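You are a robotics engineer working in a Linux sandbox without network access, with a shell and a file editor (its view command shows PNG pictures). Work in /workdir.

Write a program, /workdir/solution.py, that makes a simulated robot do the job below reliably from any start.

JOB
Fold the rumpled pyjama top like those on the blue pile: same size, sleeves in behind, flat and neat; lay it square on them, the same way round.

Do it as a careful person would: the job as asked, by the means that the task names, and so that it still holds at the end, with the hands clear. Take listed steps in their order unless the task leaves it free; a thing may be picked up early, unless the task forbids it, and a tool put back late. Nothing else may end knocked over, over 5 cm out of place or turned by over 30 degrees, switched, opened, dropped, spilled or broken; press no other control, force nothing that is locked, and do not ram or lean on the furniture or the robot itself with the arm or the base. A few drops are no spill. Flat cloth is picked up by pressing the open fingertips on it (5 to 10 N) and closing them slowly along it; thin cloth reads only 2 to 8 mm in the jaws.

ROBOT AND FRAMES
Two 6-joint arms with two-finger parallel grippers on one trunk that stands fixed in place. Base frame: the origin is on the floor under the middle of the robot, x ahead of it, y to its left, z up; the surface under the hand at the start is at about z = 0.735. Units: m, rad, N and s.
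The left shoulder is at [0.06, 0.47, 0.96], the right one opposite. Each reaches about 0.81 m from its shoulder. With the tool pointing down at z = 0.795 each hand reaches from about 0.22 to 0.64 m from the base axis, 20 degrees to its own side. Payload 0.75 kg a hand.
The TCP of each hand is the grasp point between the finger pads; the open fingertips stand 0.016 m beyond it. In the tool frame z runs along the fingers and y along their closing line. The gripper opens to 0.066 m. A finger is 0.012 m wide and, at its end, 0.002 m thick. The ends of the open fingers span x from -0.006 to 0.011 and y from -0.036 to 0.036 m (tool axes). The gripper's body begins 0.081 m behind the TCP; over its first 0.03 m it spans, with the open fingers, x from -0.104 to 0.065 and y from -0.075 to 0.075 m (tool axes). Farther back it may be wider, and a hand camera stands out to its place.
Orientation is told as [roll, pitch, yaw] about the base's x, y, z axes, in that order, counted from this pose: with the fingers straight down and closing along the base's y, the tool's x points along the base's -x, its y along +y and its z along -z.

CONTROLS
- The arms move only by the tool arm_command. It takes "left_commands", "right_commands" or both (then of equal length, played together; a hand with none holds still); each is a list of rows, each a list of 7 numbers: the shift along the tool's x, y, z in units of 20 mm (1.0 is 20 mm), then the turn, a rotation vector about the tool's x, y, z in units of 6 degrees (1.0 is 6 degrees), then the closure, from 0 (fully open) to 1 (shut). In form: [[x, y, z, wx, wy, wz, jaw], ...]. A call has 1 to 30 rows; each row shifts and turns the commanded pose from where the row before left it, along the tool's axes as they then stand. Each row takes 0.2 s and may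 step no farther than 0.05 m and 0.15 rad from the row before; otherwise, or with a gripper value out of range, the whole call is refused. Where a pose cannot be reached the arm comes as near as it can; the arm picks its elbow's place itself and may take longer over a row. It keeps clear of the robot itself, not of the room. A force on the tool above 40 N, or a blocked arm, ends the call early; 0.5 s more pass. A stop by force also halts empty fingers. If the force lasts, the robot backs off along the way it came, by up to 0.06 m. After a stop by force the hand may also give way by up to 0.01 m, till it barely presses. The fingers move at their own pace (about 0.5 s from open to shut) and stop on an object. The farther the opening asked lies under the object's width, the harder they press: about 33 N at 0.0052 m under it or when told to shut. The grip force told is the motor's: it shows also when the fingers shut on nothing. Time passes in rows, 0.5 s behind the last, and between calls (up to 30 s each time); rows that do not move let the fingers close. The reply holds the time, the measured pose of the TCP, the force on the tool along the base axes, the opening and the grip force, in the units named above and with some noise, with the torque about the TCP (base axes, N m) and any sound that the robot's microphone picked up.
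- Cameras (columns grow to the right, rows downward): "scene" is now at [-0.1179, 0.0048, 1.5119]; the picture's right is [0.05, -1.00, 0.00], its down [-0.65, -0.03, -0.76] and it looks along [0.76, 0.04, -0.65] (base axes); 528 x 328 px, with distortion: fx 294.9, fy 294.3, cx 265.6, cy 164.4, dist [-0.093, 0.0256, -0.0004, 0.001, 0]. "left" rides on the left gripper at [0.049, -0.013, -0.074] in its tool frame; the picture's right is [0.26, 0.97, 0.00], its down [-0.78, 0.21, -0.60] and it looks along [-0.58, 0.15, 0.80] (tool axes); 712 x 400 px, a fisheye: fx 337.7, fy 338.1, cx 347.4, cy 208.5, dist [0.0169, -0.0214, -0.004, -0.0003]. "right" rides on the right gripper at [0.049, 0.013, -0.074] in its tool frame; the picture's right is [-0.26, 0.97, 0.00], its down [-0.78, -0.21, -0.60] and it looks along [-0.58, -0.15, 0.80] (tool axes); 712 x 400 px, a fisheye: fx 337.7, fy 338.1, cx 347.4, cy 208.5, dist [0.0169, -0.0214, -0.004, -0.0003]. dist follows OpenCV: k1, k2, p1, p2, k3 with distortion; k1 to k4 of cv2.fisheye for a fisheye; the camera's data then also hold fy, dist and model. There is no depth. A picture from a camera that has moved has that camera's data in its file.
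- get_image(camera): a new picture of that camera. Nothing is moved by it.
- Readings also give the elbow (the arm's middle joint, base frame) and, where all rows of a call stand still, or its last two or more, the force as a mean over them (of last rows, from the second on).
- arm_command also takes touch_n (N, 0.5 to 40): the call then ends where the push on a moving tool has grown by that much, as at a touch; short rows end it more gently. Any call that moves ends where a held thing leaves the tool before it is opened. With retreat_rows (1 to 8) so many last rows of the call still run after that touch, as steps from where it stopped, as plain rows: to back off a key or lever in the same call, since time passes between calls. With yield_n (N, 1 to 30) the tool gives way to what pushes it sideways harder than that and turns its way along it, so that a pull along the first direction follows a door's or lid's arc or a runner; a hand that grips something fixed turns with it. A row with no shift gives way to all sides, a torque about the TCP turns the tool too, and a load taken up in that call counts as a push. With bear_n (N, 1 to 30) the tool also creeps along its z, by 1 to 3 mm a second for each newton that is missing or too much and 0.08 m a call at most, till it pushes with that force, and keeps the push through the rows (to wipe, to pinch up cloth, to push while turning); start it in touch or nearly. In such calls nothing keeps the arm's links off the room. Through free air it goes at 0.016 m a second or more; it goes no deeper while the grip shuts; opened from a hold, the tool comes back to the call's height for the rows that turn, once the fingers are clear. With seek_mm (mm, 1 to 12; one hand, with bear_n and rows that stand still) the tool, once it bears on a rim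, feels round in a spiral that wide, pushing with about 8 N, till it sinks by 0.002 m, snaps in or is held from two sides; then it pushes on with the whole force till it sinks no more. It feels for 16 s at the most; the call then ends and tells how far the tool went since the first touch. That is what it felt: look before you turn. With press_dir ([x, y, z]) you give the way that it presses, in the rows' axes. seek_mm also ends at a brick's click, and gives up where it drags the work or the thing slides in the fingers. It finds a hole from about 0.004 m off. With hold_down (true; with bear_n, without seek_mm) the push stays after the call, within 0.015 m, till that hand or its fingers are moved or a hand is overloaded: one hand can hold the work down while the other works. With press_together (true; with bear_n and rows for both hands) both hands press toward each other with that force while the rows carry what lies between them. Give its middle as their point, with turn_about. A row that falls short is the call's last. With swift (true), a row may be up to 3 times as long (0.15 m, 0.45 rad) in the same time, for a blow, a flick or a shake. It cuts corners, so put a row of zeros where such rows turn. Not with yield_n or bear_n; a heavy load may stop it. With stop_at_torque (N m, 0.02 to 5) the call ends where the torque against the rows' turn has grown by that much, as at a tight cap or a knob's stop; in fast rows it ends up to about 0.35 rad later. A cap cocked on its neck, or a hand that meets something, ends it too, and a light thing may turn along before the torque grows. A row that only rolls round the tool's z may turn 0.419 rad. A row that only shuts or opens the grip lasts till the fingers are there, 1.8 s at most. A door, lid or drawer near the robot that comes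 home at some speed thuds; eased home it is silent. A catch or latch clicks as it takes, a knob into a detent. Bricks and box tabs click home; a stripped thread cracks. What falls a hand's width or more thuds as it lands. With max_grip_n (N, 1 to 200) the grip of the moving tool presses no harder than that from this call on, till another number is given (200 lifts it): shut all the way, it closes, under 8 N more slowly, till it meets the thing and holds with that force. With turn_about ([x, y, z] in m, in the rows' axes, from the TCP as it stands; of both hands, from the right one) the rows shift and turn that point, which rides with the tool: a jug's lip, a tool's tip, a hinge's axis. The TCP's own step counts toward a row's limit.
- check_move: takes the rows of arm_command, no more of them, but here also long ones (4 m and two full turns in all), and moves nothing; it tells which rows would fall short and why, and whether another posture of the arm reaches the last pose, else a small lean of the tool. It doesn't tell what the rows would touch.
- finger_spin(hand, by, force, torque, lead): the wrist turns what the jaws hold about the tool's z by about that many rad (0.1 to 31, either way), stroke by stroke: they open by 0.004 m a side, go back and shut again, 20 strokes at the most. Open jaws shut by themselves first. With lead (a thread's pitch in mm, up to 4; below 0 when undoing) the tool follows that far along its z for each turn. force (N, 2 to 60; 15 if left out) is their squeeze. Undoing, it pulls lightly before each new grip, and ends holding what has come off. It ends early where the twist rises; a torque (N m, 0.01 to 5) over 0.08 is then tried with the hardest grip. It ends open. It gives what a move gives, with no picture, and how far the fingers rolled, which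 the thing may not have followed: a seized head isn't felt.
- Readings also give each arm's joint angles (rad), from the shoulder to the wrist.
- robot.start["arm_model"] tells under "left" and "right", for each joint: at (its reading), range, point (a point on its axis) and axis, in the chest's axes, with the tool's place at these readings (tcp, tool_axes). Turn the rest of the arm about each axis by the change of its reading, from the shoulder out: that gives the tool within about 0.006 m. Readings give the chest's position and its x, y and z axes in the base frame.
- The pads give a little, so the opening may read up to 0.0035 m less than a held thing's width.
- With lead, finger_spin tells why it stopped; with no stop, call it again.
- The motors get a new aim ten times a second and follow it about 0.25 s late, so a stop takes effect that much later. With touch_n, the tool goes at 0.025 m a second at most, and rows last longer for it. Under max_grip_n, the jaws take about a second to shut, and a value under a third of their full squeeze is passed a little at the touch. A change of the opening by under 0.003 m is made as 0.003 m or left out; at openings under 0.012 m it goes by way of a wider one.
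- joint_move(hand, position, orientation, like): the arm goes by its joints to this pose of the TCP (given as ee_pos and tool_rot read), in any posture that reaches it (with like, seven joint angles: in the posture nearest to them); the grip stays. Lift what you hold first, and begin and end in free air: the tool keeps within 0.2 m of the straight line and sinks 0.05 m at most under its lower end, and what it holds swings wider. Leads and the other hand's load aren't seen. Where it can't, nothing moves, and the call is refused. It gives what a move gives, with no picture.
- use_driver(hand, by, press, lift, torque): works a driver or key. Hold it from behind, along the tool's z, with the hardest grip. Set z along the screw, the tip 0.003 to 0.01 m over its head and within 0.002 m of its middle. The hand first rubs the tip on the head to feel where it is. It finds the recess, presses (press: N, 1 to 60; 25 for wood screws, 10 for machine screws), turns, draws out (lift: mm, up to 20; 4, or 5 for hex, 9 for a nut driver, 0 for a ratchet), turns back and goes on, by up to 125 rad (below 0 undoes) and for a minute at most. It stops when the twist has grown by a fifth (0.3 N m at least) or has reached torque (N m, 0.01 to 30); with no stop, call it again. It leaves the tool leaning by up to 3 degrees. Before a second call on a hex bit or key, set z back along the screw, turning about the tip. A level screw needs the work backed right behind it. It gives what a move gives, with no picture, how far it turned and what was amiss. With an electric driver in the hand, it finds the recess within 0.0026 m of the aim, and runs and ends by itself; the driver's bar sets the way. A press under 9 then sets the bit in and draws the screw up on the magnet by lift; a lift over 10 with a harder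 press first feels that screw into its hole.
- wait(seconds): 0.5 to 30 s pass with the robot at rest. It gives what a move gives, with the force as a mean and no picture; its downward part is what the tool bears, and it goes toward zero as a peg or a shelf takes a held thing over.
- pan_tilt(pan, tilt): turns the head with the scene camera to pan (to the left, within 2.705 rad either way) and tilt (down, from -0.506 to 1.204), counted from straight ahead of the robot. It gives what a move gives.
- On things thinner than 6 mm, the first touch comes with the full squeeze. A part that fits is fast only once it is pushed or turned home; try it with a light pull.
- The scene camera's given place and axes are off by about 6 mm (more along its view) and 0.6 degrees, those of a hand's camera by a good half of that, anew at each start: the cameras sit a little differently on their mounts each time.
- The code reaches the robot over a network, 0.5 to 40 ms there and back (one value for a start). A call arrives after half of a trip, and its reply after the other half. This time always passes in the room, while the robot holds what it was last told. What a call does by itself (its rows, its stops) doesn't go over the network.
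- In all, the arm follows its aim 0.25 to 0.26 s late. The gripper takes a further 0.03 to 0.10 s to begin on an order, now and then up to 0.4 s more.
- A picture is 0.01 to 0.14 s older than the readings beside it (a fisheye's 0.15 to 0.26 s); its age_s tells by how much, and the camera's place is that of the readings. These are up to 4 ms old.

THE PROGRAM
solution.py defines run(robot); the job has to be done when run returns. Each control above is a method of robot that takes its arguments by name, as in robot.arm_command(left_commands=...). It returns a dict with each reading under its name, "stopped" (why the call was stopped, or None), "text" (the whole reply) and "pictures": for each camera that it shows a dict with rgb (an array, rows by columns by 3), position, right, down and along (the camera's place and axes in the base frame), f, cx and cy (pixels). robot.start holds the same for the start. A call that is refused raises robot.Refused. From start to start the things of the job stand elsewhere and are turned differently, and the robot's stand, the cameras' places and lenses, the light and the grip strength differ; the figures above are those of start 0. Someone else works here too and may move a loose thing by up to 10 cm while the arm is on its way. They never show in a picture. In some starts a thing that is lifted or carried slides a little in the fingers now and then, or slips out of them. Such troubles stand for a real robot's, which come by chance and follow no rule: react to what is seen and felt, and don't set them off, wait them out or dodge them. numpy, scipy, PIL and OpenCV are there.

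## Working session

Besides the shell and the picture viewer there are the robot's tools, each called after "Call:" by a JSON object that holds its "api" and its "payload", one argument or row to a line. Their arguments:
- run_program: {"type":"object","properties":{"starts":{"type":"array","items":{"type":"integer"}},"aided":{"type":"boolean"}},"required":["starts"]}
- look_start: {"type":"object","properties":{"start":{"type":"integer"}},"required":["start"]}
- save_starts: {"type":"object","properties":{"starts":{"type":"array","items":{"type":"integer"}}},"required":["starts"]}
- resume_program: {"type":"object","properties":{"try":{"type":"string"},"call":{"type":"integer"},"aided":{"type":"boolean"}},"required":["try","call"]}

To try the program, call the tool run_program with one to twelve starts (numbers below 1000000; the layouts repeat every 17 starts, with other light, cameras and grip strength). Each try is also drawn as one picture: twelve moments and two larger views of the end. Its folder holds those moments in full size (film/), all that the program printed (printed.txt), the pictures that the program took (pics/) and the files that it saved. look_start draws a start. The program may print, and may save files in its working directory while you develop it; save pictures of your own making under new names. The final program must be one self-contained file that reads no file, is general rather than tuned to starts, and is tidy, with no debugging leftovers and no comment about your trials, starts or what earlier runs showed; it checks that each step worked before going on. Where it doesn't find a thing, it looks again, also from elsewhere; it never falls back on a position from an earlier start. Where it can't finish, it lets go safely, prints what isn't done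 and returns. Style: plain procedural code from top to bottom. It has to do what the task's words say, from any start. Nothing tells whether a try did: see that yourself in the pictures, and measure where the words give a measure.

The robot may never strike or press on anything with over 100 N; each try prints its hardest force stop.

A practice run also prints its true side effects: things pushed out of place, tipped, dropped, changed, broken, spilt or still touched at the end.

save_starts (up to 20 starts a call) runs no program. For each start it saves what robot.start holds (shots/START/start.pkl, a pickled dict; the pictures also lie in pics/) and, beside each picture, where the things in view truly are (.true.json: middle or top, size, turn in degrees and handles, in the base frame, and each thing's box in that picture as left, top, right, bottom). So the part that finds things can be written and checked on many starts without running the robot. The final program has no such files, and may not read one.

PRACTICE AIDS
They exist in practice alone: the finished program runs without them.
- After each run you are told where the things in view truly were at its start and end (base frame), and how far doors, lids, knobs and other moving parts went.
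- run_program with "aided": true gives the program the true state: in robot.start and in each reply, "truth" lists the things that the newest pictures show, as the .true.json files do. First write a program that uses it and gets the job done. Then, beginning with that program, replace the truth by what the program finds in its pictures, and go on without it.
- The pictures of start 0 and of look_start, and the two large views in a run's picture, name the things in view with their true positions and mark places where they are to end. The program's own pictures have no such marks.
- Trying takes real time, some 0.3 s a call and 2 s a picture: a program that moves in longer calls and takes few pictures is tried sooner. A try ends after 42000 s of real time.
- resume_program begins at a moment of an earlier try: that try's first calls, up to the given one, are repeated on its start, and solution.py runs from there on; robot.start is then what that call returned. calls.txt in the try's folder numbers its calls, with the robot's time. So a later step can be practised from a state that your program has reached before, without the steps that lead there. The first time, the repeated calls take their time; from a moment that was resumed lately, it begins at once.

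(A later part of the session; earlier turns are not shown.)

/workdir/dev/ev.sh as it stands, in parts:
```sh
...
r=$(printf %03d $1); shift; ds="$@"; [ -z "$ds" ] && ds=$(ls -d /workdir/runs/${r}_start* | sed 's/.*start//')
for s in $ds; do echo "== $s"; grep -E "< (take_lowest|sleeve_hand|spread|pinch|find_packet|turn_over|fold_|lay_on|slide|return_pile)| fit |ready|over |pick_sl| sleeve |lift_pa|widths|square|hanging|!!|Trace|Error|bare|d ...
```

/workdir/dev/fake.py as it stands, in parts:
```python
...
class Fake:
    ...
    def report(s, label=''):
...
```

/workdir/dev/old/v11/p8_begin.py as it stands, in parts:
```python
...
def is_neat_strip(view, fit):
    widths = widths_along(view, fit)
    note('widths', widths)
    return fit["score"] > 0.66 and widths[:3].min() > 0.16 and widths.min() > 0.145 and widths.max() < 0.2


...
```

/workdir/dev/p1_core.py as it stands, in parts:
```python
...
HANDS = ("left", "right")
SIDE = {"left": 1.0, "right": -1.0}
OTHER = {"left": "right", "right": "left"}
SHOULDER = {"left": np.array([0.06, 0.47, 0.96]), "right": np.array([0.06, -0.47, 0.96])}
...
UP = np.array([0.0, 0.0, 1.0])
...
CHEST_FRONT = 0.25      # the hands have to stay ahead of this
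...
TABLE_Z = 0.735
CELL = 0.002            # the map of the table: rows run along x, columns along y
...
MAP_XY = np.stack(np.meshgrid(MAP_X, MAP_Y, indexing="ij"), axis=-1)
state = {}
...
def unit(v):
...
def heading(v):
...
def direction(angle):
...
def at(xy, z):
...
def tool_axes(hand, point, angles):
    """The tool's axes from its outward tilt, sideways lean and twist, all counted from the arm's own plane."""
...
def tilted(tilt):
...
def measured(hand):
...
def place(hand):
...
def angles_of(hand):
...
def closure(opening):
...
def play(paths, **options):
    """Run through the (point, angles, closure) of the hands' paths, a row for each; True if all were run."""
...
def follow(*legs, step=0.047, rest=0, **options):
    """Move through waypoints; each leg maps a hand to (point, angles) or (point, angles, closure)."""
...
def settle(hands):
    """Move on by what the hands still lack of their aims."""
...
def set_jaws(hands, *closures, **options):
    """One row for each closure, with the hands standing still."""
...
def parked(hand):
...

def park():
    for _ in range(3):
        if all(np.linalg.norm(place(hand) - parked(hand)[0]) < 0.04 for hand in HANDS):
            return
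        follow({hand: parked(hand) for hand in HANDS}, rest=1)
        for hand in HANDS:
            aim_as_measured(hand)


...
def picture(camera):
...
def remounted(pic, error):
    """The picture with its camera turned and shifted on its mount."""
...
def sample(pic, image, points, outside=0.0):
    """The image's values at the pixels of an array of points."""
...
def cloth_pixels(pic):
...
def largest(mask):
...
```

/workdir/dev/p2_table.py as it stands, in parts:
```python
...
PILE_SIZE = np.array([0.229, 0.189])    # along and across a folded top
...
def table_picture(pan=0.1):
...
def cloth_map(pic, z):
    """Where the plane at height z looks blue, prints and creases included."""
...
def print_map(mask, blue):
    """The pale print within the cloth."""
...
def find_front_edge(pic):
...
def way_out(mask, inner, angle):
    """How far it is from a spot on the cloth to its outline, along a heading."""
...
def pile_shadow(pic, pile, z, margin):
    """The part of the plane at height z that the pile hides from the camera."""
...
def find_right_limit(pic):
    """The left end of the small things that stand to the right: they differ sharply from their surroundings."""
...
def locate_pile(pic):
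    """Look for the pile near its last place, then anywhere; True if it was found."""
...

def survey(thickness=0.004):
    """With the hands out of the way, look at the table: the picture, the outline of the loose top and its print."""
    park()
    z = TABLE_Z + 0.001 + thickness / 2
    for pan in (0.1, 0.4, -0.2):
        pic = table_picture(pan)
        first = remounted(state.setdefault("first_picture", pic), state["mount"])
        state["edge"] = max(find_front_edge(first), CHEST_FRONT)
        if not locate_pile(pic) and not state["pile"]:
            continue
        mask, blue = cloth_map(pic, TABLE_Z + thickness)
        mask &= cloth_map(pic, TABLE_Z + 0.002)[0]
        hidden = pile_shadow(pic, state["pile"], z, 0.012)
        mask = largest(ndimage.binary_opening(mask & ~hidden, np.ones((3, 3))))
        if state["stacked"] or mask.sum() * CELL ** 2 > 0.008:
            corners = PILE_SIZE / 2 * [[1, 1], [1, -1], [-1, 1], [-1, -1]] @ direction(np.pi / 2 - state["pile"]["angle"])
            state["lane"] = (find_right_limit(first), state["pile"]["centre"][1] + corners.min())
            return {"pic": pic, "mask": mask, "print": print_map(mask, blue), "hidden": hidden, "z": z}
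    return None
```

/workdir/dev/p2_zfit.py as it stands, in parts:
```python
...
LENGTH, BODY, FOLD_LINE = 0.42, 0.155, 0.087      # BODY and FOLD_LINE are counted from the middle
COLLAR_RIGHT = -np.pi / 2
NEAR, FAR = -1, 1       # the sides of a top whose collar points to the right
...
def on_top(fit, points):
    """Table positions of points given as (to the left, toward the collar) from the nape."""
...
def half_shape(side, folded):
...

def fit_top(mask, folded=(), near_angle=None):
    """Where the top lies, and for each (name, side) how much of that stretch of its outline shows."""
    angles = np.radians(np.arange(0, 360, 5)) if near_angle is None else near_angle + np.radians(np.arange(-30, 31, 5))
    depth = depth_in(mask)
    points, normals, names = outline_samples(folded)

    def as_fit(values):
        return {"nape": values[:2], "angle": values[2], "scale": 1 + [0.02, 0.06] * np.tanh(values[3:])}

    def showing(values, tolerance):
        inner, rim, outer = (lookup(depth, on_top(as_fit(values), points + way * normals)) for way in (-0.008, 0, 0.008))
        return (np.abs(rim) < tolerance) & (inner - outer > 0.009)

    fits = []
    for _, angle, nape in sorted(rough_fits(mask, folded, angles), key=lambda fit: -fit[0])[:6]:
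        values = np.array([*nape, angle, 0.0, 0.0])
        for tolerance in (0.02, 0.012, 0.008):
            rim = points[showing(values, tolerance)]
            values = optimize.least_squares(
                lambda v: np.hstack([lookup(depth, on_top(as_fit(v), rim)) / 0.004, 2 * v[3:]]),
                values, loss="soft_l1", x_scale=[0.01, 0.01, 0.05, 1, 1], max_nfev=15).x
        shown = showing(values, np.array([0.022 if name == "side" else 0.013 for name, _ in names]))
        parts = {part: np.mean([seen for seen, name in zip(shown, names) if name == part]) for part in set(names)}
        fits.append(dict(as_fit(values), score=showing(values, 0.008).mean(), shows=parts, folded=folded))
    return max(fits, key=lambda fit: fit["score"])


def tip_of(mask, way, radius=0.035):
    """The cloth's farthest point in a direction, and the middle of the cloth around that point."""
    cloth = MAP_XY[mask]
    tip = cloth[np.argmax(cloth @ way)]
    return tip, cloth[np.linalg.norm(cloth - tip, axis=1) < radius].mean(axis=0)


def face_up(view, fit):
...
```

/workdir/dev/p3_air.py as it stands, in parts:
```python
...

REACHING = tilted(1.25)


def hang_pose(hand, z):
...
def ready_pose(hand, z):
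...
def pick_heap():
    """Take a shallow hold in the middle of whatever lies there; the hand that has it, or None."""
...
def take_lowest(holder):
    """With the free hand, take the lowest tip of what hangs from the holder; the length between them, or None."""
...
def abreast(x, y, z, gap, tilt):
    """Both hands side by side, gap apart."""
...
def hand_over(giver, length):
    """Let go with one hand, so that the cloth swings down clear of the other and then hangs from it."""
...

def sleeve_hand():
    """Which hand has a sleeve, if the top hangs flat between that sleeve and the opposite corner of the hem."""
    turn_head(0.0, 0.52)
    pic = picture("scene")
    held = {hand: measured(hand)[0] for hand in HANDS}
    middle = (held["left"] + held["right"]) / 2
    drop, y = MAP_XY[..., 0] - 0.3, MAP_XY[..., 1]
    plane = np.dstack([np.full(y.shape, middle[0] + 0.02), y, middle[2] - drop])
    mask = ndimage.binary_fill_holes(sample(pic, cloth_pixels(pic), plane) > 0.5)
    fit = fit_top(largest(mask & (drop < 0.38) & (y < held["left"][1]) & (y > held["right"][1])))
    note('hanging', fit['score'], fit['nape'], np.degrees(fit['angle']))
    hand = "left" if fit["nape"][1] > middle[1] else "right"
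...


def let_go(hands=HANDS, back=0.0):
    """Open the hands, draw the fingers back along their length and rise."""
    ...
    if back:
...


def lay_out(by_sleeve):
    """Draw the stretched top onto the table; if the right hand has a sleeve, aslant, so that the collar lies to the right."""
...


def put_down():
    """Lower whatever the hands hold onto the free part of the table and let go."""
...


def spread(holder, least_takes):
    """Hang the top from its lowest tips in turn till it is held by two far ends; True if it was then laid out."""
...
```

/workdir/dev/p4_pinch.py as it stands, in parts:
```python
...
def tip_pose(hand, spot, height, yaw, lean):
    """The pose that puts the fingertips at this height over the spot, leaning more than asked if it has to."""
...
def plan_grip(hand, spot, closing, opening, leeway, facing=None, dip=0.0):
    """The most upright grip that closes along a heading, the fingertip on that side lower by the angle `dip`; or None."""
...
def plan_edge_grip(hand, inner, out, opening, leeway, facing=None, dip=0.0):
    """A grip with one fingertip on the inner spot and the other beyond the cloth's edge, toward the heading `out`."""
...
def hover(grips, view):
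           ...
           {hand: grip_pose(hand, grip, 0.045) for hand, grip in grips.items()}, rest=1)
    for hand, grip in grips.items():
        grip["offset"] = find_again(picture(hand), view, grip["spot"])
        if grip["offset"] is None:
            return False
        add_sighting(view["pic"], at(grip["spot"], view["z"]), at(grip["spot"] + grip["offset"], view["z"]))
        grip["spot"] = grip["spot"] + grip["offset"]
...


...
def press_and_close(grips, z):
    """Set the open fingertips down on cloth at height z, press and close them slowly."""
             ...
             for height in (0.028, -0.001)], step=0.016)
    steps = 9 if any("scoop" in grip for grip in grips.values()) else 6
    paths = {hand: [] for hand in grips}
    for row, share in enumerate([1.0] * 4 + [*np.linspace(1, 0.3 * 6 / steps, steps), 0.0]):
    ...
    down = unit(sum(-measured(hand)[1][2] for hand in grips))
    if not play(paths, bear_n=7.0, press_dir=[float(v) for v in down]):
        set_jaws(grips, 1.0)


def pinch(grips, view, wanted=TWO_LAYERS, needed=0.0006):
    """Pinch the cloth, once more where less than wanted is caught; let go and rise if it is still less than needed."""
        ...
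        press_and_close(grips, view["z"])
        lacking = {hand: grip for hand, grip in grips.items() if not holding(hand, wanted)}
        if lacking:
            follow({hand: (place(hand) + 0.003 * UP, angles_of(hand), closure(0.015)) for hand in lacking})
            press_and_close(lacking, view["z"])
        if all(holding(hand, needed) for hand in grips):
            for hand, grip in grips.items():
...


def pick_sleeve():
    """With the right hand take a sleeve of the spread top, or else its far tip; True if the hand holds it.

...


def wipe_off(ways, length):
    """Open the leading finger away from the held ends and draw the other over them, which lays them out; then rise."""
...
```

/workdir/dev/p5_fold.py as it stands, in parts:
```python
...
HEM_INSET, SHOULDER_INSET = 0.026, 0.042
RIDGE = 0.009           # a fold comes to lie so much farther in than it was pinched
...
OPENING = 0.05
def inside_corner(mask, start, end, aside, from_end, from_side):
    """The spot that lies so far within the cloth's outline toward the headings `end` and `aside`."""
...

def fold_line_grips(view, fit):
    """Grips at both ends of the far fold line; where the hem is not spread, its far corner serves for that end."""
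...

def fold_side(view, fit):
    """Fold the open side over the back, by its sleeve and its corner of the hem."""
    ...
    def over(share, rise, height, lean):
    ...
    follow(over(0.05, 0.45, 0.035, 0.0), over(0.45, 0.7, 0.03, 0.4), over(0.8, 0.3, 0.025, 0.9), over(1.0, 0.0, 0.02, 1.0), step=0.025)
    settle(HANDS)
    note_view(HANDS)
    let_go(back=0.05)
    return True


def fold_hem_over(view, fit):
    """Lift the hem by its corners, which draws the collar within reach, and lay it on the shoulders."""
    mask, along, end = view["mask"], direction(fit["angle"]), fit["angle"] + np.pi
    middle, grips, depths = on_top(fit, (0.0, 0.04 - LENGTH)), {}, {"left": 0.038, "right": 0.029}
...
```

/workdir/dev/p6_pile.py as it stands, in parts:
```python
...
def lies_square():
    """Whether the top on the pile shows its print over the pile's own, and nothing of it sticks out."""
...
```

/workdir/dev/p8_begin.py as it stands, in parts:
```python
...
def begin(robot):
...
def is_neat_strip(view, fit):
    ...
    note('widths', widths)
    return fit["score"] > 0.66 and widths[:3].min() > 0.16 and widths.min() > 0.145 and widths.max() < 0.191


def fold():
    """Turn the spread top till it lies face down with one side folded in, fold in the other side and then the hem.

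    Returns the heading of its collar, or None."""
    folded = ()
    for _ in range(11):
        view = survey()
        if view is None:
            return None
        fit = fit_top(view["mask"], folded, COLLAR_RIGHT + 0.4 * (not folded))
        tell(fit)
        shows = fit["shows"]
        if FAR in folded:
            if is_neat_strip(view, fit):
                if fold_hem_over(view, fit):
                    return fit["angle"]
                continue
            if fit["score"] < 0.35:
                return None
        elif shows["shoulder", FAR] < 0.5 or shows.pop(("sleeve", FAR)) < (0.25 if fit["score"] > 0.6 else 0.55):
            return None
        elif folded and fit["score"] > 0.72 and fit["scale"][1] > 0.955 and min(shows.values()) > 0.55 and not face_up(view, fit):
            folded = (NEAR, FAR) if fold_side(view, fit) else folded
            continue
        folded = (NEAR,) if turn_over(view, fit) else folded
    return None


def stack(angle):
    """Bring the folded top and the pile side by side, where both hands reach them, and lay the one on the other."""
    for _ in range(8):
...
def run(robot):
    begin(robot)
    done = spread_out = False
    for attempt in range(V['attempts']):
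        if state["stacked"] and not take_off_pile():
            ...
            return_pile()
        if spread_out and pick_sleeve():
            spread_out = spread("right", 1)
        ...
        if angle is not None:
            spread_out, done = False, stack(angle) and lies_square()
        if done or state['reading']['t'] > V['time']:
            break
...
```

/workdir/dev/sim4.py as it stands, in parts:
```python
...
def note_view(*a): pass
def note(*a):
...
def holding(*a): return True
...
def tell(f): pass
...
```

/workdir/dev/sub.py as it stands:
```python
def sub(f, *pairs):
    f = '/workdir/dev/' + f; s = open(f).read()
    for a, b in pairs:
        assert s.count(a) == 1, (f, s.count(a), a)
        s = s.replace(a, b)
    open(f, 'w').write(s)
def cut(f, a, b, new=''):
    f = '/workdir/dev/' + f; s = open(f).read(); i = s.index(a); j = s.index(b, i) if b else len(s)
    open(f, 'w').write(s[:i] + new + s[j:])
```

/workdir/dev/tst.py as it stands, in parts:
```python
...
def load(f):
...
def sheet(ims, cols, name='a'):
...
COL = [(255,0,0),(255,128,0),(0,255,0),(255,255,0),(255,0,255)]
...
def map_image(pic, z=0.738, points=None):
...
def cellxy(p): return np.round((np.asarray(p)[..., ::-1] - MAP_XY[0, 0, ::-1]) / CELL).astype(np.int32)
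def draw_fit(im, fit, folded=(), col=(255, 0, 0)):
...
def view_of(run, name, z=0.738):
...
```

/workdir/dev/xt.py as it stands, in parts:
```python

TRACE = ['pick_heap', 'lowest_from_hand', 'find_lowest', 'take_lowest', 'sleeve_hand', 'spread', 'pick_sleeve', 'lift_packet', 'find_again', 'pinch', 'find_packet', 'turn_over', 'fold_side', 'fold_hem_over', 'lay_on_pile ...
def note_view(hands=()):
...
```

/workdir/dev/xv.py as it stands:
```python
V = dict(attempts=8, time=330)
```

```bash
cd /workdir/dev; mkdir -p old/v12; cp p[0-8]_*.py old/v12/; cat > /tmp/e.py <<'EOF'
from sub import *
sub('p1_core.py', ('''def park():
    for _ in range(3):
        if all(np.linalg.norm(place(hand) - parked(hand)[0]) < 0.04 for hand in HANDS):
            return
        follow({hand: parked(hand) for hand in HANDS}, rest=1)
        for hand in HANDS:
''', '''def park(hands=HANDS):
    for _ in range(3):
        if all(np.linalg.norm(place(hand) - parked(hand)[0]) < 0.04 for hand in hands):
            return
        follow({hand: parked(hand) for hand in hands}, rest=1)
        for hand in hands:
'''))
cut('p2_table.py', 'def survey(', None, '''def view_of(pic, thickness=0.004):
    """The outline of the loose top in a picture of the table, and its print; None if it doesn't show."""
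    z = TABLE_Z + 0.001 + thickness / 2
    mask, blue = cloth_map(pic, TABLE_Z + thickness)
    mask &= cloth_map(pic, TABLE_Z + 0.002)[0]
    hidden = pile_shadow(pic, state["pile"], z, 0.012)
    mask = largest(ndimage.binary_opening(mask & ~hidden, np.ones((3, 3))))
    if mask.sum() * CELL ** 2 < 0.008:
        return None
    return {"pic": pic, "mask": mask, "print": print_map(mask, blue), "hidden": hidden, "z": z}


def survey(thickness=0.004):
    """With the hands out of the way, find the pile, the free lane beside it and the loose top."""
    park()
    for pan in (0.1, 0.4, -0.2):
        pic = table_picture(pan)
        first = remounted(state.setdefault("first_picture", pic), state["mount"])
        state["edge"] = max(find_front_edge(first), CHEST_FRONT)
        view = (locate_pile(pic) or state["pile"]) and view_of(pic, thickness)
        if view:
            corners = PILE_SIZE / 2 * [[1, 1], [1, -1], [-1, 1], [-1, -1]] @ direction(np.pi / 2 - state["pile"]["angle"])
            state["lane"] = (find_right_limit(first), state["pile"]["centre"][1] + corners.min())
            return view
    return None
''')
sub('p2_zfit.py', ('''def fit_top(mask, folded=(), near_angle=None):''', '''def fit_top(mask, folded, near_angle, leeway=0.53):'''),
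 ('''    angles = np.radians(np.arange(0, 360, 5)) if near_angle is None else near_angle + np.radians(np.arange(-30, 31, 5))
''', '''    angles = near_angle + np.arange(-leeway, leeway, 0.088)
'''))
cut('p3_air.py', 'def sleeve_hand', 'def let_go')
cut('p3_air.py', 'def lay_out', 'def put_down')
cut('p3_air.py', 'def spread(', None, '''def shake_out():
    """Hang the top from its lowest tips in turn till the hands have two far ends; the length between these, or None."""
    holder = pick_heap()
    if holder is None:
        return None
    follow({holder: hang_pose(holder, 1.4), OTHER[holder]: ready_pose(OTHER[holder], 1.12)})
    for turn in range(4):
        length = take_lowest(holder)
        if length is None:
            break
        if length > 0.36 and turn:
            length = min(length + 0.06, DIAGONAL)
            follow(abreast(0.5, -0.04, 1.22, length, 1.2))
            return length
        holder = hand_over(holder, length)
    put_down()
    return None
''')
sub('p3_air.py', ('REACHING = tilted(1.25)\n', 'REACHING = tilted(1.25)\nDIAGONAL = 0.495        # from a cuff to the opposite corner of the hem\n'))
cut('p4_pinch.py', 'def pick_sleeve', 'def wipe_off')
sub('p4_pinch.py', ('''    steps = 9 if any("scoop" in grip for grip in grips.values()) else 6
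''', '''    steps, force = (9, 5.0) if any("scoop" in grip for grip in grips.values()) else (6, 7.0)
'''), ('''    if not play(paths, bear_n=7.0, press_dir=[float(v) for v in down]):
        set_jaws(grips, 1.0)
''', '''    if not play(paths, bear_n=force, press_dir=[float(v) for v in down]):
        if state["reading"]["stopped"] and len(grips) > 1:
            follow({hand: (place(hand) + 0.01 * UP, angles_of(hand), closure(grip["opening"])) for hand, grip in grips.items()})
        else:
            set_jaws(grips, 1.0)
'''), ('''        lacking = {hand: grip for hand, grip in grips.items() if not holding(hand, wanted)}
        if lacking:
            follow({hand: (place(hand) + 0.003 * UP, angles_of(hand), closure(0.015)) for hand in lacking})
            press_and_close(lacking, view["z"])
''', '''        for hand, grip in grips.items():
            if not holding(hand, wanted):
                follow({hand: (place(hand) + 0.003 * UP, angles_of(hand), min(state["jaw"][hand], closure(0.015)))})
                press_and_close({hand: grip}, view["z"])
'''))
cut('p5_fold.py', 'def fold_line_grips', 'def fold_side', '''def shoulder_grip(fit):
    spot = on_top(fit, (FOLD_LINE + RIDGE - 0.02 * (FAR in fit["folded"]), -SHOULDER_INSET))
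    return plan_grip("right", spot, fit["angle"] + np.pi / 2, OPENING, 1.5)


def tip_grip(hand, mask, way):
    tip, inner = tip_of(mask, direction(way))
    return plan_edge_grip(hand, tip + 0.033 * unit(inner - tip), heading(tip - inner), 0.043, 1.5)


def hang_between(front, middle, gap):
    """Lift the top and stretch it crosswise; a function for the hands' poses from there on, or None if one has lost it."""
    turn = heading(place("left") - place("right"))
    yaws = {hand: heading(tool_axes(hand, *state["aim"][hand])[:, 1]) - turn for hand in HANDS}

    def hold(way, height, pitch):
        return {hand: tip_pose(hand, (front + way, middle + SIDE[hand] * gap / 2), height, yaws[hand], (pitch, 0.0)) for hand in HANDS}
    follow({hand: (at(place(hand), max(place(hand)[2], TABLE_Z + 0.115)), angles_of(hand)) for hand in HANDS},
           hold(0.27, 0.47, 1.0), rest=2)
    if all(holding(hand) for hand in HANDS):
        return hold
    put_down()
    return None


def hangs_square():
    """Whether the top hangs down between the hands at an even width, as it does from both its sleeves."""
    pic, middle = table_picture(), (measured("left")[0] + measured("right")[0]) / 2
    drop, aside = np.meshgrid([0.11, 0.2], np.arange(-0.25, 0.25, 0.002), indexing="ij")
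    lines = middle + np.dstack([np.full(drop.shape, 0.02), aside, -drop])
    upper, lower = sample(pic, ndimage.binary_fill_holes(cloth_pixels(pic)), lines).sum(axis=1)
    note('hanging', upper * 0.002, lower / max(upper, 1))
    return lower > 0.9 * upper


def lay_out(gap):
    """Draw the top onto the table and let go with one hand; that hand and how far in the other's end was drawn, or None."""
    edge, middle = state["edge"], state["lane"][0] + 0.01 + DIAGONAL / 2
    front = max(edge - 0.04, CHEST_FRONT)
    hold = hang_between(front, middle, gap)
    if hold is None:
        return None
    hand = "left" if hangs_square() else "right"
    follow(hold(0.455, 0.41, 1.1), hold(0.2, 0.15, 0.6), hold(0.0, edge - 0.12, 0.0), hold(edge + 0.025 - front, 0.065, 0.1))
    let_go([hand])
    park([hand])
    return hand, np.array([front - 0.06, middle - SIDE[hand] * gap / 2])


def draw_over(gap):
    """Draw the top onto the table by the held fold line: it lies turned over, with that side folded onto it."""
    hem = max(min(state["lane"][1] - 0.036, 0.14), state["lane"][0] + 0.048 + gap)
    hold = hang_between(max(state["edge"] - 0.017, CHEST_FRONT), hem - gap / 2, gap)
    if hold is not None:
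        note_view()
        follow(hold(0.455, 0.41, 1.1), hold(0.41, 0.29, 1.0), hold(0.095, 0.045, 0.42), hold(0.045, 0.018, 0.3))
        let_go()


def turn_over(view, fit):
    """Take both ends of the far fold line, or the hem's far corner where the hem is not spread, and turn the top over."""
    mask, across, closed = view["mask"], fit["angle"] + np.pi / 2, FAR in fit["folded"]
    grips = {"left": tip_grip("left", mask, fit["angle"] + np.pi - 0.45), "right": shoulder_grip(fit)}
    if closed or fit["shows"]["hem", FAR] > 0.6:
        spot = inside_corner(mask, on_top(fit, (0.05, 0.04 - LENGTH)), fit["angle"] + np.pi, across, HEM_INSET,
                             0.011 if closed else BODY - FOLD_LINE - RIDGE / 2)
        grips["left"] = plan_grip("left", spot, across, OPENING, 1.5)
    if not pinch(grips, view):
        return False
    draw_over(np.clip(np.linalg.norm(grips["left"]["spot"] - grips["right"]["spot"]) + 0.016, 0.36, 0.41))
    return True


def spread():
    """Lay the top out, changing one hold at a time, till the left hand has the hem and the right one a shoulder.

    True if it was then drawn onto the table with its collar to the right."""
    gap = shake_out()
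    for _ in range(5):
        laid = gap and lay_out(gap)
        if not laid:
            break
        (hand, held), gap = laid, None
        for _ in range(2):
            view = view_of(table_picture())
            if view is None:
                break
            fit = fit_top(view["mask"], (), COLLAR_RIGHT + 0.47, 0.8)
            tell(fit)
            if hand == "right" and fit["score"] > 0.27 and min(fit["shows"][part, FAR] for part in ("shoulder", "sleeve")) > 0.55:
                if min(fit["shows"][part, FAR] for part in ("hem", "side")) > 0.6:
                    let_go(["left"])
                    return turn_over(view, fit)
                if pinch({hand: shoulder_grip(fit)}, view):
                    draw_over(0.375)
                    return True
            else:
                grips = {hand: tip_grip(hand, view["mask"], 0.6 if hand == "left" else -0.45)}
                if pinch(grips, view):
                    gap = min(np.linalg.norm(grips[hand]["spot"] - held) + 0.01, DIAGONAL - 0.015)
                    break
    put_down()
    return False


''')
sub('p2_zfit.py', ('def tip_of(mask, way, radius=0.035):', 'def tip_of(mask, way):'), ('axis=1) < radius].mean', 'axis=1) < 0.045].mean'))
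sub('p5_fold.py', ('''    settle(HANDS)
    note_view(HANDS)
    wipe_off(''', '''    settle(HANDS)
    nape = fit["nape"] + drawn
    packet = cloth_map(dict(view["pic"], rgb=picture("scene")["rgb"]), TABLE_Z + 0.012)[0] & (np.linalg.norm(MAP_XY - nape, axis=-1) < 0.26)
    lack = 2 * way_out(packet, nape, end) - way_out(mask, fit["nape"], end) - 0.004
    note('lack', lack)
    if lack > 0.008:
        follow(hold(goals, 0.003 + min(lack, 0.035), 0.036, 1.0), hold(goals, 0.003 + min(lack, 0.035), 0.027, 1.0), step=0.02)
    note_view(HANDS)
    wipe_off('''))
cut('p8_begin.py', 'def fold():', 'def stack(', '''def fold():
    """Turn the spread top till it lies face down with one side folded in, fold in the other side and then the hem.

    Returns the heading of its collar, or None."""
    folded, misses = (NEAR,), 0
    for _ in range(10):
        view = survey()
        if view is None or misses > 2:
            return None
        fit = fit_top(view["mask"], folded, COLLAR_RIGHT)
        tell(fit)
        shows = fit["shows"]
        if FAR in folded:
            if is_neat_strip(view, fit):
                if fold_hem_over(view, fit):
                    return fit["angle"]
                misses += 1
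                continue
            if fit["score"] < 0.35:
                return None
        elif fit["score"] < 0.45 or shows["shoulder", FAR] < 0.5 or shows.pop(("sleeve", FAR)) < (0.25 if fit["score"] > 0.6 else 0.55):
            return None
        elif fit["score"] > 0.72 and fit["scale"][1] > 0.955 and min(shows.values()) > 0.55 and not face_up(view, fit):
            folded, misses = ((NEAR, FAR), misses) if fold_side(view, fit) else (folded, misses + 1)
            continue
        folded, misses = ((NEAR,), misses) if turn_over(view, fit) else (folded, misses + 1)
    return None


''')
sub('p8_begin.py', ('widths.max() < 0.191', 'widths.max() < 0.2'), ('    done = spread_out = False\n', '    done = False\n'))
cut('p8_begin.py', '        if spread_out and pick_sleeve():', '        if done or state', '''        angle = fold() if spread() else None
        done = angle is not None and stack(angle) and lies_square()
''')
sub('xt.py', ("'sleeve_hand', 'spread', 'pick_sleeve',", "'shake_out', 'lay_out', 'draw_over', 'spread',"))
sub('ev.sh', ('sleeve_hand|spread|pinch', 'lay_out|spread|pinch'))
EOF
PYTHONPATH=. python3 /tmp/e.py && ./build.sh xt.py xv.py; cat hooks.py; cat fake.py; cat sim4.py; cat tst.py; cat hl.py
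```

```text
# ======== dev hooks
import time as _time, pickle as _pickle
_LOG = open('log.txt', 'w')
_T0 = _time.time()
np.set_printoptions(precision=3, suppress=True, linewidth=220)
def note(*a):
    print(f"{state['reading']['t']:6.1f} {_time.time()-_T0:5.0f}", *a, file=_LOG, flush=True)
def _short(v):
    if isinstance(v, np.ndarray): return str(v) if v.size < 10 else f'<{v.shape}>'
    if isinstance(v, dict): return '<pic>' if 'rgb' in v else '{' + ', '.join(f'{k}:{_short(x)}' for k, x in v.items()) + '}'
    if isinstance(v, (list, tuple)): return '(' + ', '.join(_short(x) for x in v[:8]) + ')'
    if isinstance(v, (float, np.floating)): return f'{v:.3f}'
    return str(v)
def _trace(name):
    f = globals()[name]
    def g(*a, **k):
        r = f(*a, **k)
        note('<', name, _short(a)[:150], '->', _short(r)[:400])
        return r
    globals()[name] = g
class _Spy:
    def __init__(self, robot): self.robot, self.start, self.Refused, self.n = robot, robot.start, robot.Refused, 0
    def __getattr__(self, name):
        def call(**k):
            r = getattr(self.robot, name)(**k); self.n += 1
            if name == 'get_image':
                T = [t for t in r.get('truth', []) if 'rumpled py' in t['name']]
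                if T: state['truth'] = T[0]
                P = [t for t in r.get('truth', []) if t['name'].startswith('folded py')]
                if P: state['true_pile'] = P
                import glob, os
                last = sorted(glob.glob('pics/*' + k['camera'] + '.png'))[-1:]
                note(f'  #{self.n} pic', [os.path.basename(x)[:-4] for x in last], *([T[0].get('own_corners'), T[0].get('neck'), T[0].get('lies_open')] if T else []), *(['pile'] + [(*t['centre'], t['yaw'] + 90) for t in P] if k['camera'] == 'scene' else []))
            elif name == 'arm_command':
                s = ''
                for h in HANDS:
                    if h + '_commands' in k:
                        p = np.array(r[h + '_ee_pos'])
                        s += f" {h[0]}{p} e{np.round((p - state['aim'][h][0]) * 1000)} F{np.round(r[h + '_contact_force'])} w{r[h + '_width'] * 1000:.1f} q4={r[h + '_joint angles'][4]:.1f}"
                extra = [l for l in r['text'].split('\n') if not l.startswith(('left_', 'right_', 'chest', 'head', 't:', 'left joints', 'right joints', 'stops so'))]
                state['reading'] = r
                note(f'  #{self.n}', len(next(v for q, v in k.items() if 'commands' in q)), s, *(['!!'] + extra if extra else []))
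            return r
        return call
_run = run
def run(robot):
    for n in TRACE: _trace(n)
    try:
        _run(_Spy(robot))
    except Exception:
        import traceback
        note(traceback.format_exc()); print('EXC', traceback.format_exc().splitlines()[-1][:150])
    finally:
        _pickle.dump({k: v for k, v in state.items() if k != 'robot'}, open('state.pkl', 'wb'))
"""Kinematic stand-in for the robot: checks rows, reach and timing offline."""
import pickle, numpy as np
from scipy.spatial.transform import Rotation
DOWN = np.diag([-1.0, 1.0, -1.0])
class Fake:
    class Refused(Exception): pass
    def __init__(s, start=0):
        s.start = pickle.load(open(f'/workdir/shots/{start}/start.pkl', 'rb'))
        s.r = dict(s.start); s.t = 0
        s.P = {h: (np.array(s.start[h + '_ee_pos']), Rotation.from_euler('xyz', s.start[h + '_tool_rot']).as_matrix() @ DOWN) for h in ('left', 'right')}
        s.trace = []
    def arm_command(s, **k):
        for h in s.P:
            rows = k.get(h + '_commands')
            if not rows: continue
            assert len(rows) <= 30
            p, R = s.P[h]
            for r in rows:
                d, w = np.array(r[:3]) * 0.02, np.array(r[3:6]) * np.radians(6)
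                f = 3 if k.get('swift') else 1
                assert np.linalg.norm(d) <= 0.05 * f and np.linalg.norm(w) <= 0.15 * f and 0 <= r[6] <= 1, (d, w, r)
                p = p + R @ d; R = R @ Rotation.from_rotvec(w).as_matrix()
                sh = np.array([0.06, 0.47 if h == 'left' else -0.47, 0.96])
                assert np.linalg.norm(p - 0.2 * R[:, 2] - sh) < 0.595
                w = p - 0.2 * R[:, 2] - sh; d = np.linalg.norm(w); el = np.arcsin(w[2] / d); al = np.arccos(d / 0.606)
                u = w[:2] / np.linalg.norm(w[:2])
                elbow = sh + 0.306 * np.append(u * np.cos(el + al), np.sin(el + al))
                fore = (w + sh - elbow) / np.linalg.norm(w + sh - elbow)
                n = np.array([-u[1], u[0], 0]); dn = np.cross(n, fore); t = R[:, 2]
                q4 = np.arctan2(t @ np.cross(fore, dn), t @ dn); n2 = Rotation.from_rotvec(q4 * fore).apply(n)
                q6 = np.arctan2(np.cross(n2, R[:, 1]) @ t, n2 @ R[:, 1])
                box = np.array([[x, y, z] for x in (-0.115, 0.065) for y in (-0.075, 0.075) for z in (-0.081, -0.13)]) @ R.T + p
                s.trace.append(dict(h=h, t=round(s.t, 1), p=p, elbow=abs(elbow[1]), q5=np.arccos(fore @ t), q4=abs(q4), q6=abs(q6), low=box[:, 2].min() - 0.735, wall=box[:, 1].max(), d=d, q2=el + al))
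            s.P[h] = p, R; n = len(rows)
            s.r[h + '_ee_pos'] = list(p); s.r[h + '_tool_rot'] = list(Rotation.from_matrix(R @ DOWN).as_euler('xyz'))
            s.r[h + '_width'] = max(0.003, 0.066 * (1 - rows[-1][6]))
        s.t += 0.2 * n + 0.5
        s.r.update(t=s.t, stopped=None, text='')
        return dict(s.r)
    def pan_tilt(s, **k): s.t += 1; return dict(s.r)
    def get_image(s, camera): return dict(s.r, pictures=s.start['pictures'])
    def report(s, label=''):
        out = []
        for k, f in (('elbow', max), ('q5', min), ('q4', max), ('q6', max), ('low', min), ('wall', max), ('q2', max)):
            if s.trace:
                r = f(s.trace, key=lambda r: r[k]); out.append(f"{k}={r[k]:.3f}{r['h'][0]}@{r['t']}")
        print(label.ljust(26), 't', round(s.t, 1), *out); s.trace = []
exec(open('/workdir/dev/tst.py').read()); exec(open('/workdir/dev/fake.py').read())
exec(open('/workdir/dev/xv.py').read())
def note_view(*a): pass
def note(*a):
    if VERB: print('   ', *a)
def find_again(pic, view, spot, expected=(0.0, 0.0), span=35): return np.array(expected)
def add_sighting(*a): pass
def poly(fit, folded):
    im = np.zeros(MAP_XY.shape[:2], np.uint8)
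    cv2.fillPoly(im, [cellxy(on_top(fit, [(s * a, b) for s in (1, -1) for (a, b), _ in half_shape(s, folded)[::s]]))], 1); return im > 0
def mk(nape, angle, hem=1, folded=()):
    fit = dict(nape=np.array(nape), angle=np.radians(angle), scale=np.ones(2), folded=folded, shows={('hem', 1): hem, ('hem', -1): hem})
    return dict(mask=poly(fit, folded), pic={}, z=0.738), fit
def print_centre(*a): return None
def still_there(*a): return True
def outline_of(*a): return np.zeros((4, 7))
def holding(*a): return True
_pg = plan_grip
def plan_grip(*a, **k):
    g = _pg(*a, **k)
    if VERB: print('   grip', a[0], a[1], None if g is None else (round(np.degrees(g['yaw'])), g['lean'], round(np.degrees(heading(g['out'])))), 'closing', round(np.degrees(a[2])))
    return g
VERB = len(sys.argv) > 1
def tell(f): pass
for edge, lane in ((0.25, (-0.27, 0.16)), (0.30, (-0.22, 0.3))):
    R = Fake(); begin(R); state.update(edge=edge, lane=lane); park(); R.trace = []
    for nape, ang in (((0.5, -0.27), -70), ((0.52, -0.23), -60), ((0.38, -0.25), -90), ((0.5, 0.05), 40), ((0.48,-0.2), -45), ((0.28, -0.05), 180)):
        view, fit = mk((nape[0] + edge - 0.25, nape[1] + edge - 0.25), ang)
        survey = lambda *a: view
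        r = pick_sleeve(); R.report(f'pick {nape} {ang} {r}')
        follow({'right': hang_pose('right', 1.4), 'left': ready_pose('left', 1.12)}); R.report('  hang'); park(); R.trace = []
    for b in (True, False):
        follow(abreast(0.5, -0.04, 1.22, 0.46, 1.2)); R.trace = []; lay_out(b); R.report(f'lay {b}'); print(place('left'), place('right')); park()
import sys, json, glob, pickle, numpy as np, cv2
from PIL import Image
np.set_printoptions(precision=3, suppress=True, linewidth=200)
for _f in sorted(glob.glob('/workdir/dev/p[0-9]_*.py')): exec(compile(open(_f).read(), _f, 'exec'))
def load(f):
    pic = {k: (np.array(v) if isinstance(v, list) else v) for k, v in json.load(open(f[:-4] + '.json')).items()}
    pic['rgb'] = np.array(Image.open(f).convert('RGB'))
    pic['camera'] = f[:-4].split('_')[-1]; pic['given'] = dict(pic)
    return pic
def setup(start):
    st = pickle.load(open(f'/workdir/shots/{start}/start.pkl', 'rb'))
    state.update(cast={}, mount=np.zeros(6), sightings=[])
    P = {}
    for c, p in st['pictures'].items():
        P[c] = dict(p, camera=c); learn_table_colour(P[c])
    return P
def sheet(ims, cols, name='a'):
    h, w = max(i.shape[0] for i in ims), max(i.shape[1] for i in ims)
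    W = np.zeros((h * ((len(ims) + cols - 1) // cols), w * cols, 3), np.uint8)
    for k, i in enumerate(ims): W[h * (k // cols):h * (k // cols) + i.shape[0], w * (k % cols):w * (k % cols) + i.shape[1]] = i
    Image.fromarray(W).save(f'/workdir/pics/{name}.png'); print(W.shape)
def outline(img, m, col=(255, 0, 0)):
    img = np.ascontiguousarray(img).astype(np.uint8)
    cv2.drawContours(img, cv2.findContours(m.astype(np.uint8), cv2.RETR_LIST, cv2.CHAIN_APPROX_NONE)[0], -1, col, 1)
    return img
import re, os
def pics_of(run):
    """[(name, truth 5x3 or None)] from a run's log"""
    out = []
    for l in open(run + '/log.txt'):
        m = re.search(r"pic \['(\w+)'\](.*)", l)
        if m:
            nums = [float(x) for x in re.findall(r'-?\d+\.?\d*', m.group(2))]
            out.append((m.group(1), np.array(nums[:15]).reshape(5, 3) if len(nums) >= 15 else None))
    return out
def setup_run(run):
    state.update(cast={}, mount=np.zeros(6), sightings=[])
    for c in ('scene', 'left', 'right'): learn_table_colour(load(f'{run}/pics/000_{c}.png'))
COL = [(255,0,0),(255,128,0),(0,255,0),(255,255,0),(255,0,255)]
def marked(pic, T, gain=1.0):
    im = np.clip(pic['rgb'] * gain, 0, 255).astype(np.uint8).copy()
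    if T is not None:
        for k, q in enumerate(project(pic, T)): cv2.circle(im, tuple(int(v) for v in q), 2 if pic['camera'] == 'scene' else 5, COL[k], -1)
    return im
def top_view(pic, T=None, z=0.74, x=(0.2, 0.8), y=(-0.4, 0.3), cell=0.00125):
    g = np.stack(np.meshgrid(np.arange(x[1], x[0], -cell), np.arange(y[1], y[0], -cell), [z], indexing='ij'), -1)[:, :, 0]
    im = sample(pic, pic['rgb'], g); im = np.clip(im * min(2.2, 200 / np.percentile(im, 85)), 0, 255).astype(np.uint8)
    if T is not None:
        for k, q in enumerate(T): cv2.circle(im, (int((y[1] - q[1]) / cell), int((x[1] - q[0]) / cell)), 3, COL[k], -1)
    return im
def map_image(pic, z=0.738, points=None):
    im = sample(pic, pic['rgb'], map_points(z) if points is None else points)
    return np.clip(im * min(2.5, 200 / np.percentile(im, 88)), 0, 255).astype(np.uint8)
def cellxy(p): return np.round((np.asarray(p)[..., ::-1] - MAP_XY[0, 0, ::-1]) / CELL).astype(np.int32)
def draw_fit(im, fit, folded=(), col=(255, 0, 0)):
    cv2.polylines(im, [cellxy(on_top(fit, [(s * a, b) for s in (1, -1) for (a, b), _ in half_shape(s, folded)[::s]]))], True, col, 1)
def upright(im, text=''):
    im = np.ascontiguousarray(im[::-1, ::-1][50:, 130:520])
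    for k, t in enumerate(text.split('\n')): cv2.putText(im, t, (3, 13 + 14 * k), 0, 0.42, (0, 0, 0))
    return im
def shows(fit): return f"{fit['score']:.2f} s{fit['scale'].round(2)}\n" + '\n'.join(' '.join(f"{n[:3]}{fit['shows'].get((n, s), 0):.1f}" for n in ('neck', 'shoulder', 'sleeve', 'side', 'hem')) for s in (1, -1))

def view_of(run, name, z=0.738):
    state.update(pickle.load(open(run + '/state.pkl', 'rb')))
    pic = remounted(load(f'{run}/pics/{name}.png'), state['mount'])
    mask, blue = cloth_map(pic, z); hidden = pile_shadow(pic, state['pile'], z, 0.012)
    mask = largest(ndimage.binary_opening(mask & ~hidden, np.ones((3, 3))))
    return dict(pic=pic, mask=mask, print=print_map(mask, blue), hidden=hidden, z=z)
# hl.py RUN START... : each two-handed hang (scene crop) above the lay that followed
exec(open('/workdir/dev/tst.py').read())
ims=[]; r=int(sys.argv[1])
for arg in sys.argv[2:]:
    s,*rng=arg.split(':'); a,b=(float(rng[0]),float(rng[1])) if rng else (0,1e9)
    run=f'/workdir/runs/{r:03d}_start{s}'; st=pickle.load(open(run+'/state.pkl','rb')); L=open(run+'/log.txt').read().split('\n'); top=None
    for i,l in enumerate(L[:-1]):
        m=re.search(r"^ *([\d.]+).*pic \['(\w+_scene)'\](.*)",l)
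        if not m: continue
        t=float(m.group(1)); nums=[float(x) for x in re.findall(r'-?\d+\.?\d*',m.group(3).split('pile')[0])]; T=np.array(nums[:15]).reshape(5,3) if len(nums)>=15 else None
        if ' hanging ' in L[i+1] and a<=t<=b:
            p=remounted(load(f'{run}/pics/{m.group(2)}.png'),st['mount'])
            im=marked(p,T,min(2.2,205/np.percentile(p['rgb'],85)))[115:295,150:410].copy(); top=im
            cv2.putText(top,f'{s} t{t:.0f} '+' '.join(x[:5] for x in (L[i+1].split()[3],L[i+1].split()[-1])),(3,12),0,0.42,(255,0,0))
        elif top is not None and re.search(r'\d pile \{',L[i+1]):
            im=top_view(remounted(load(f'{run}/pics/{m.group(2)}.png'),st['mount']),T,x=(0.21,0.76),y=(-0.38,0.27),cell=0.0025)
            ims.append(np.vstack([top,im[:,:260]])); top=None
sheet(ims,int(os.environ.get('COLS',6)))
```

```bash
cd /workdir/dev; grep -l "view_of" *.py; sed -i 's/def view_of(run, name/def run_view(run, name/' tst.py; sed -i 's/view_of(run/run_view(run/g' fits.py pk.py 2>/dev/null
cat > sim4.py <<'EOF'
exec(open('/workdir/dev/tst.py').read()); exec(open('/workdir/dev/fake.py').read())
exec(open('/workdir/dev/xv.py').read())
def note_view(*a): pass
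def note(*a):
    if VERB: print('   ', *a)
def find_again(pic, view, spot, expected=(0.0, 0.0), span=35): return np.array(expected)
def add_sighting(*a): pass
def poly(fit, folded):
    im = np.zeros(MAP_XY.shape[:2], np.uint8)
    cv2.fillPoly(im, [cellxy(on_top(fit, [(s * a, b) for s in (1, -1) for (a, b), _ in half_shape(s, folded)[::s]]))], 1); return (im > 0) & (MAP_XY[..., 0] > state['edge'])
def mk(nape, angle, hem=1, folded=()):
    fit = dict(nape=np.array(nape), angle=np.radians(angle), scale=np.ones(2), folded=folded, shows={('hem', 1): hem, ('hem', -1): hem})
    return dict(mask=poly(fit, folded), pic={}, z=0.738), fit
def holding(*a): return True
_pg = plan_grip
def plan_grip(*a, **k):
    g = _pg(*a, **k)
    if VERB: print('   grip', a[0], a[1], 'r', np.linalg.norm(a[1]-SHOULDER[a[0]][:2]).round(3), None if g is None else (round(np.degrees(g['yaw'])), g['lean'], round(np.degrees(heading(g['out'])))), 'closing', round(np.degrees(a[2])))
    return g
VERB = len(sys.argv) > 1
def tell(f): note(shows(f).replace('\n',' | '), np.degrees(f['angle']))
for edge, lane in ((0.25, (-0.268, 0.16)), (0.30, (-0.22, 0.3))):
    R = Fake(); begin(R); state.update(edge=edge, lane=lane); park(); R.trace = []
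    dy = lane[0] + 0.268
    seq = [((0.46, 0.13 + dy), 39, False), ((0.22, -0.01 + dy), 180, True), ((0.46, -0.15 + dy), -39, False)]
    def shake_out():
        follow(abreast(0.5, -0.04, 1.22, 0.495, 1.2)); R.trace = []; return 0.495
    def hangs_square(): R.report('hang'); return seq[0][2]
    def view_of(pic):
        R.report('lay'); n, a, _ = seq.pop(0); return mk(n, a)[0]
    print(spread()); R.report('end')
EOF
python3 sim4.py v
```

```text
p2_table.py
p5_fold.py
tst.py
hang                       t 7.3 elbow=0.472r@5.2 q5=0.461r@5.2 q4=0.654l@5.2 q6=0.366r@5.2 low=0.446l@5.2 wall=0.346l@5.2 q2=1.588r@5.2
lay                        t 16.9 elbow=0.520r@13.8 q5=0.539r@7.3 q4=0.745l@7.3 q6=0.810r@7.3 low=0.149l@7.3 wall=0.341l@7.3 q2=2.204r@13.8
    0.21 s[0.99 0.95] | nec0.8 sho0.1 sle0.0 sid0.8 hem0.2 | nec0.2 sho0.0 sle0.5 sid0.2 hem0.0 -47.86872540466049
   grip right [ 0.529 -0.115] r 0.588 (51, array([0.037, 0.047]), -39) closing -39
hang                       t 27.9 elbow=0.488r@16.9 q5=0.668l@24.2 q4=0.664l@24.2 q6=0.467r@24.2 low=0.096r@21.5 wall=0.344l@24.2 q2=2.114r@16.9
lay                        t 37.3 elbow=0.524l@34.6 q5=0.578r@27.9 q4=0.780l@27.9 q6=0.890r@27.9 low=0.150l@27.9 wall=0.588l@34.6 q2=2.204l@34.6
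    0.39 s[0.99 1.01] | nec0.4 sho1.0 sle0.8 sid0.7 hem1.0 | nec0.3 sho0.3 sle0.0 sid0.0 hem0.0 -30.331029504109374
   grip left [0.632 0.136] r 0.662 (-45, array([ 0.325, -0.325]), 45) closing 45
hang                       t 48.5 elbow=0.482l@37.3 q5=0.703r@45.0 q4=0.630l@45.0 q6=0.722l@45.0 low=0.066l@42.3 wall=0.559l@37.3 q2=2.107l@37.3
lay                        t 57.7 elbow=0.519r@55.2 q5=0.576r@48.5 q4=0.731l@48.5 q6=1.146l@48.5 low=0.158l@48.5 wall=0.314l@48.5 q2=2.179r@55.2
    0.57 s[0.98 0.95] | nec0.9 sho1.0 sle1.0 sid0.9 hem0.0 | nec0.8 sho1.0 sle0.7 sid0.1 hem0.0 -36.798046550803534
   grip right [ 0.494 -0.04 ] r 0.611 (-20, array([ 0.414, -0.148]), 70) closing 53
True
end                        t 75.8 elbow=0.504r@57.7 q5=0.423r@68.7 q4=1.342l@68.7 q6=2.530r@68.7 low=0.070r@62.5 wall=0.303l@65.2 q2=2.133r@57.7
hang                       t 7.3 elbow=0.472r@5.2 q5=0.461r@5.2 q4=0.669r@5.2 q6=0.422r@5.2 low=0.445l@5.2 wall=0.382l@5.2 q2=1.588r@5.2
lay                        t 17.5 elbow=0.511r@14.2 q5=0.491l@7.3 q4=0.983r@7.3 q6=0.844r@7.3 low=0.152l@7.3 wall=0.389l@7.3 q2=2.204r@14.2
    0.18 s[1.01 0.97] | nec0.2 sho0.0 sle0.0 sid0.8 hem0.0 | nec0.8 sho0.3 sle0.2 sid0.0 hem0.0 -29.228469026043175
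   grip right [ 0.529 -0.067] r 0.618 (51, array([0.125, 0.156]), -39) closing -39
hang                       t 28.5 elbow=0.492r@17.5 q5=0.665l@25.0 q4=0.647r@25.0 q6=0.410r@25.0 low=0.087r@22.3 wall=0.389l@25.0 q2=2.125r@17.5
lay                        t 38.3 elbow=0.505l@35.6 q5=0.503l@28.5 q4=0.973r@28.5 q6=0.828r@28.5 low=0.151l@28.5 wall=0.588l@35.6 q2=2.204l@35.6
    0.33 s[0.99 1.01] | nec0.4 sho1.0 sle0.8 sid0.7 hem0.3 | nec0.3 sho0.3 sle0.0 sid0.1 hem0.0 -30.457431351579846
   grip left [0.632 0.184] r 0.639 (-45, array([ 0.24, -0.24]), 45) closing 45
hang                       t 49.3 elbow=0.480l@38.3 q5=0.784r@45.8 q4=0.648r@45.8 q6=0.548l@45.8 low=0.078l@43.1 wall=0.560l@38.3 q2=2.092l@38.3
lay                        t 59.1 elbow=0.512r@56.4 q5=0.527l@49.3 q4=0.976r@49.3 q6=0.955l@49.3 low=0.157r@49.3 wall=0.365l@49.3 q2=2.183r@56.4
    0.47 s[1.01 1.01] | nec1.0 sho1.0 sle1.0 sid0.6 hem0.0 | nec1.0 sho1.0 sle0.2 sid0.0 hem0.0 -39.05188963565259
   grip right [ 0.489 -0.001] r 0.635 (-5, array([ 0.538, -0.044]), 85) closing 51
True
end                        t 77.2 elbow=0.512r@59.1 q5=0.479l@70.3 q4=1.507r@70.3 q6=2.095r@70.3 low=0.060r@63.9 wall=0.355l@66.6 q2=2.098r@59.1
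```

```bash
cd /workdir/dev; cat > /tmp/e.py <<'EOF'
from sub import *
sub('p5_fold.py', ('''def shoulder_grip(fit):
    spot = on_top(fit, (FOLD_LINE + RIDGE - 0.02 * (FAR in fit["folded"]), -SHOULDER_INSET))
    return plan_grip("right", spot, fit["angle"] + np.pi / 2, OPENING, 1.5)
''', '''def seam_grip(mask, fit):
    """The right hand's grip on the far shoulder's seam, where the fold line meets it."""
    spot, out = on_top(fit, (FOLD_LINE - 0.005, -0.05)), fit["angle"] + 0.25
    return plan_edge_grip("right", spot + (way_out(mask, spot, out) - 0.033) * direction(out), out, 0.043, 0.7)
'''), ('''    grips = {"left": tip_grip("left", mask, fit["angle"] + np.pi - 0.45), "right": shoulder_grip(fit)}
''', '''    shoulder = on_top(fit, (FOLD_LINE + RIDGE - 0.02 * closed, -SHOULDER_INSET))
    grips = {"left": tip_grip("left", mask, fit["angle"] + np.pi - 0.45), "right": plan_grip("right", shoulder, across, OPENING, 1.5)}
'''), ('pinch({hand: shoulder_grip(fit)}, view)', 'pinch({hand: seam_grip(view["mask"], fit)}, view)'))
EOF
PYTHONPATH=. python3 /tmp/e.py && python3 sim4.py v | grep -A3 "0.[45]7 s"
cat > /tmp/t.py <<'EOF'
exec(open('/workdir/dev/tst.py').read())
ims=[]; r=38
for s in (18,19,21,22,24,25):
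    run=f'/workdir/runs/{r:03d}_start{s}'; st=pickle.load(open(run+'/state.pkl','rb')); L=open(run+'/log.txt').read().split('\n'); top=None; state.update(st); state['stacked']=False
    for i,l in enumerate(L[:-1]):
        m=re.search(r"^ *([\d.]+).*pic \['(\w+_scene)'\](.*)",l)
        if not m: continue
        t=float(m.group(1)); nums=[float(x) for x in re.findall(r'-?\d+\.?\d*',m.group(3).split('pile')[0])]; T=np.array(nums[:15]).reshape(5,3) if len(nums)>=15 else None
        if ' hanging ' in L[i+1]: top=1
        elif top is not None and re.search(r'\d pile \{',L[i+1]):
            pic=remounted(load(f'{run}/pics/{m.group(2)}.png'),st['mount']); v=view_of(pic); top=None
            if v is None: continue
            fit=fit_top(v['mask'],(),COLLAR_RIGHT+0.47,0.8)
            im=map_image(pic); draw_fit(im,fit)
            if T is not None:
                for k,q in enumerate(T): cv2.circle(im,tuple(int(c) for c in cellxy(q[:2])),3,COL[k],-1)
            im=np.ascontiguousarray(im[::-1,::-1][110:350,170:490])
            for k,tx in enumerate((f'{s} t{t:.0f} {np.degrees(fit["angle"]):.0f} '+shows(fit)).split('\n')): cv2.putText(im,tx,(3,13+13*k),0,0.42,(0,0,0))
            ims.append(im)
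sheet(ims,6)
EOF
python3 /tmp/t.py
```

```text
    0.57 s[0.98 0.95] | nec0.9 sho1.0 sle1.0 sid0.9 hem0.0 | nec0.8 sho1.0 sle0.7 sid0.1 hem0.0 -36.798046550803534
   grip right [ 0.501 -0.056] r 0.605 (68, array([0.061, 0.148]), -22) closing -22
True
end                        t 75.8 elbow=0.494r@57.7 q5=0.437r@68.7 q4=1.342l@68.7 q6=0.987r@68.7 low=0.087l@68.7 wall=0.303l@65.2 q2=2.108r@57.7
--
    0.47 s[1.01 1.01] | nec1.0 sho1.0 sle1.0 sid0.6 hem0.0 | nec1.0 sho1.0 sle0.2 sid0.0 hem0.0 -39.05188963565259
   grip right [ 0.499 -0.018] r 0.63 (65, array([0.117, 0.254]), -25) closing -25
True
end                        t 77.2 elbow=0.497r@59.1 q5=0.479l@70.3 q4=1.498r@70.3 q6=0.883r@70.3 low=0.082r@64.1 wall=0.355l@66.8 q2=2.119r@59.1
(960, 1920, 3)
```

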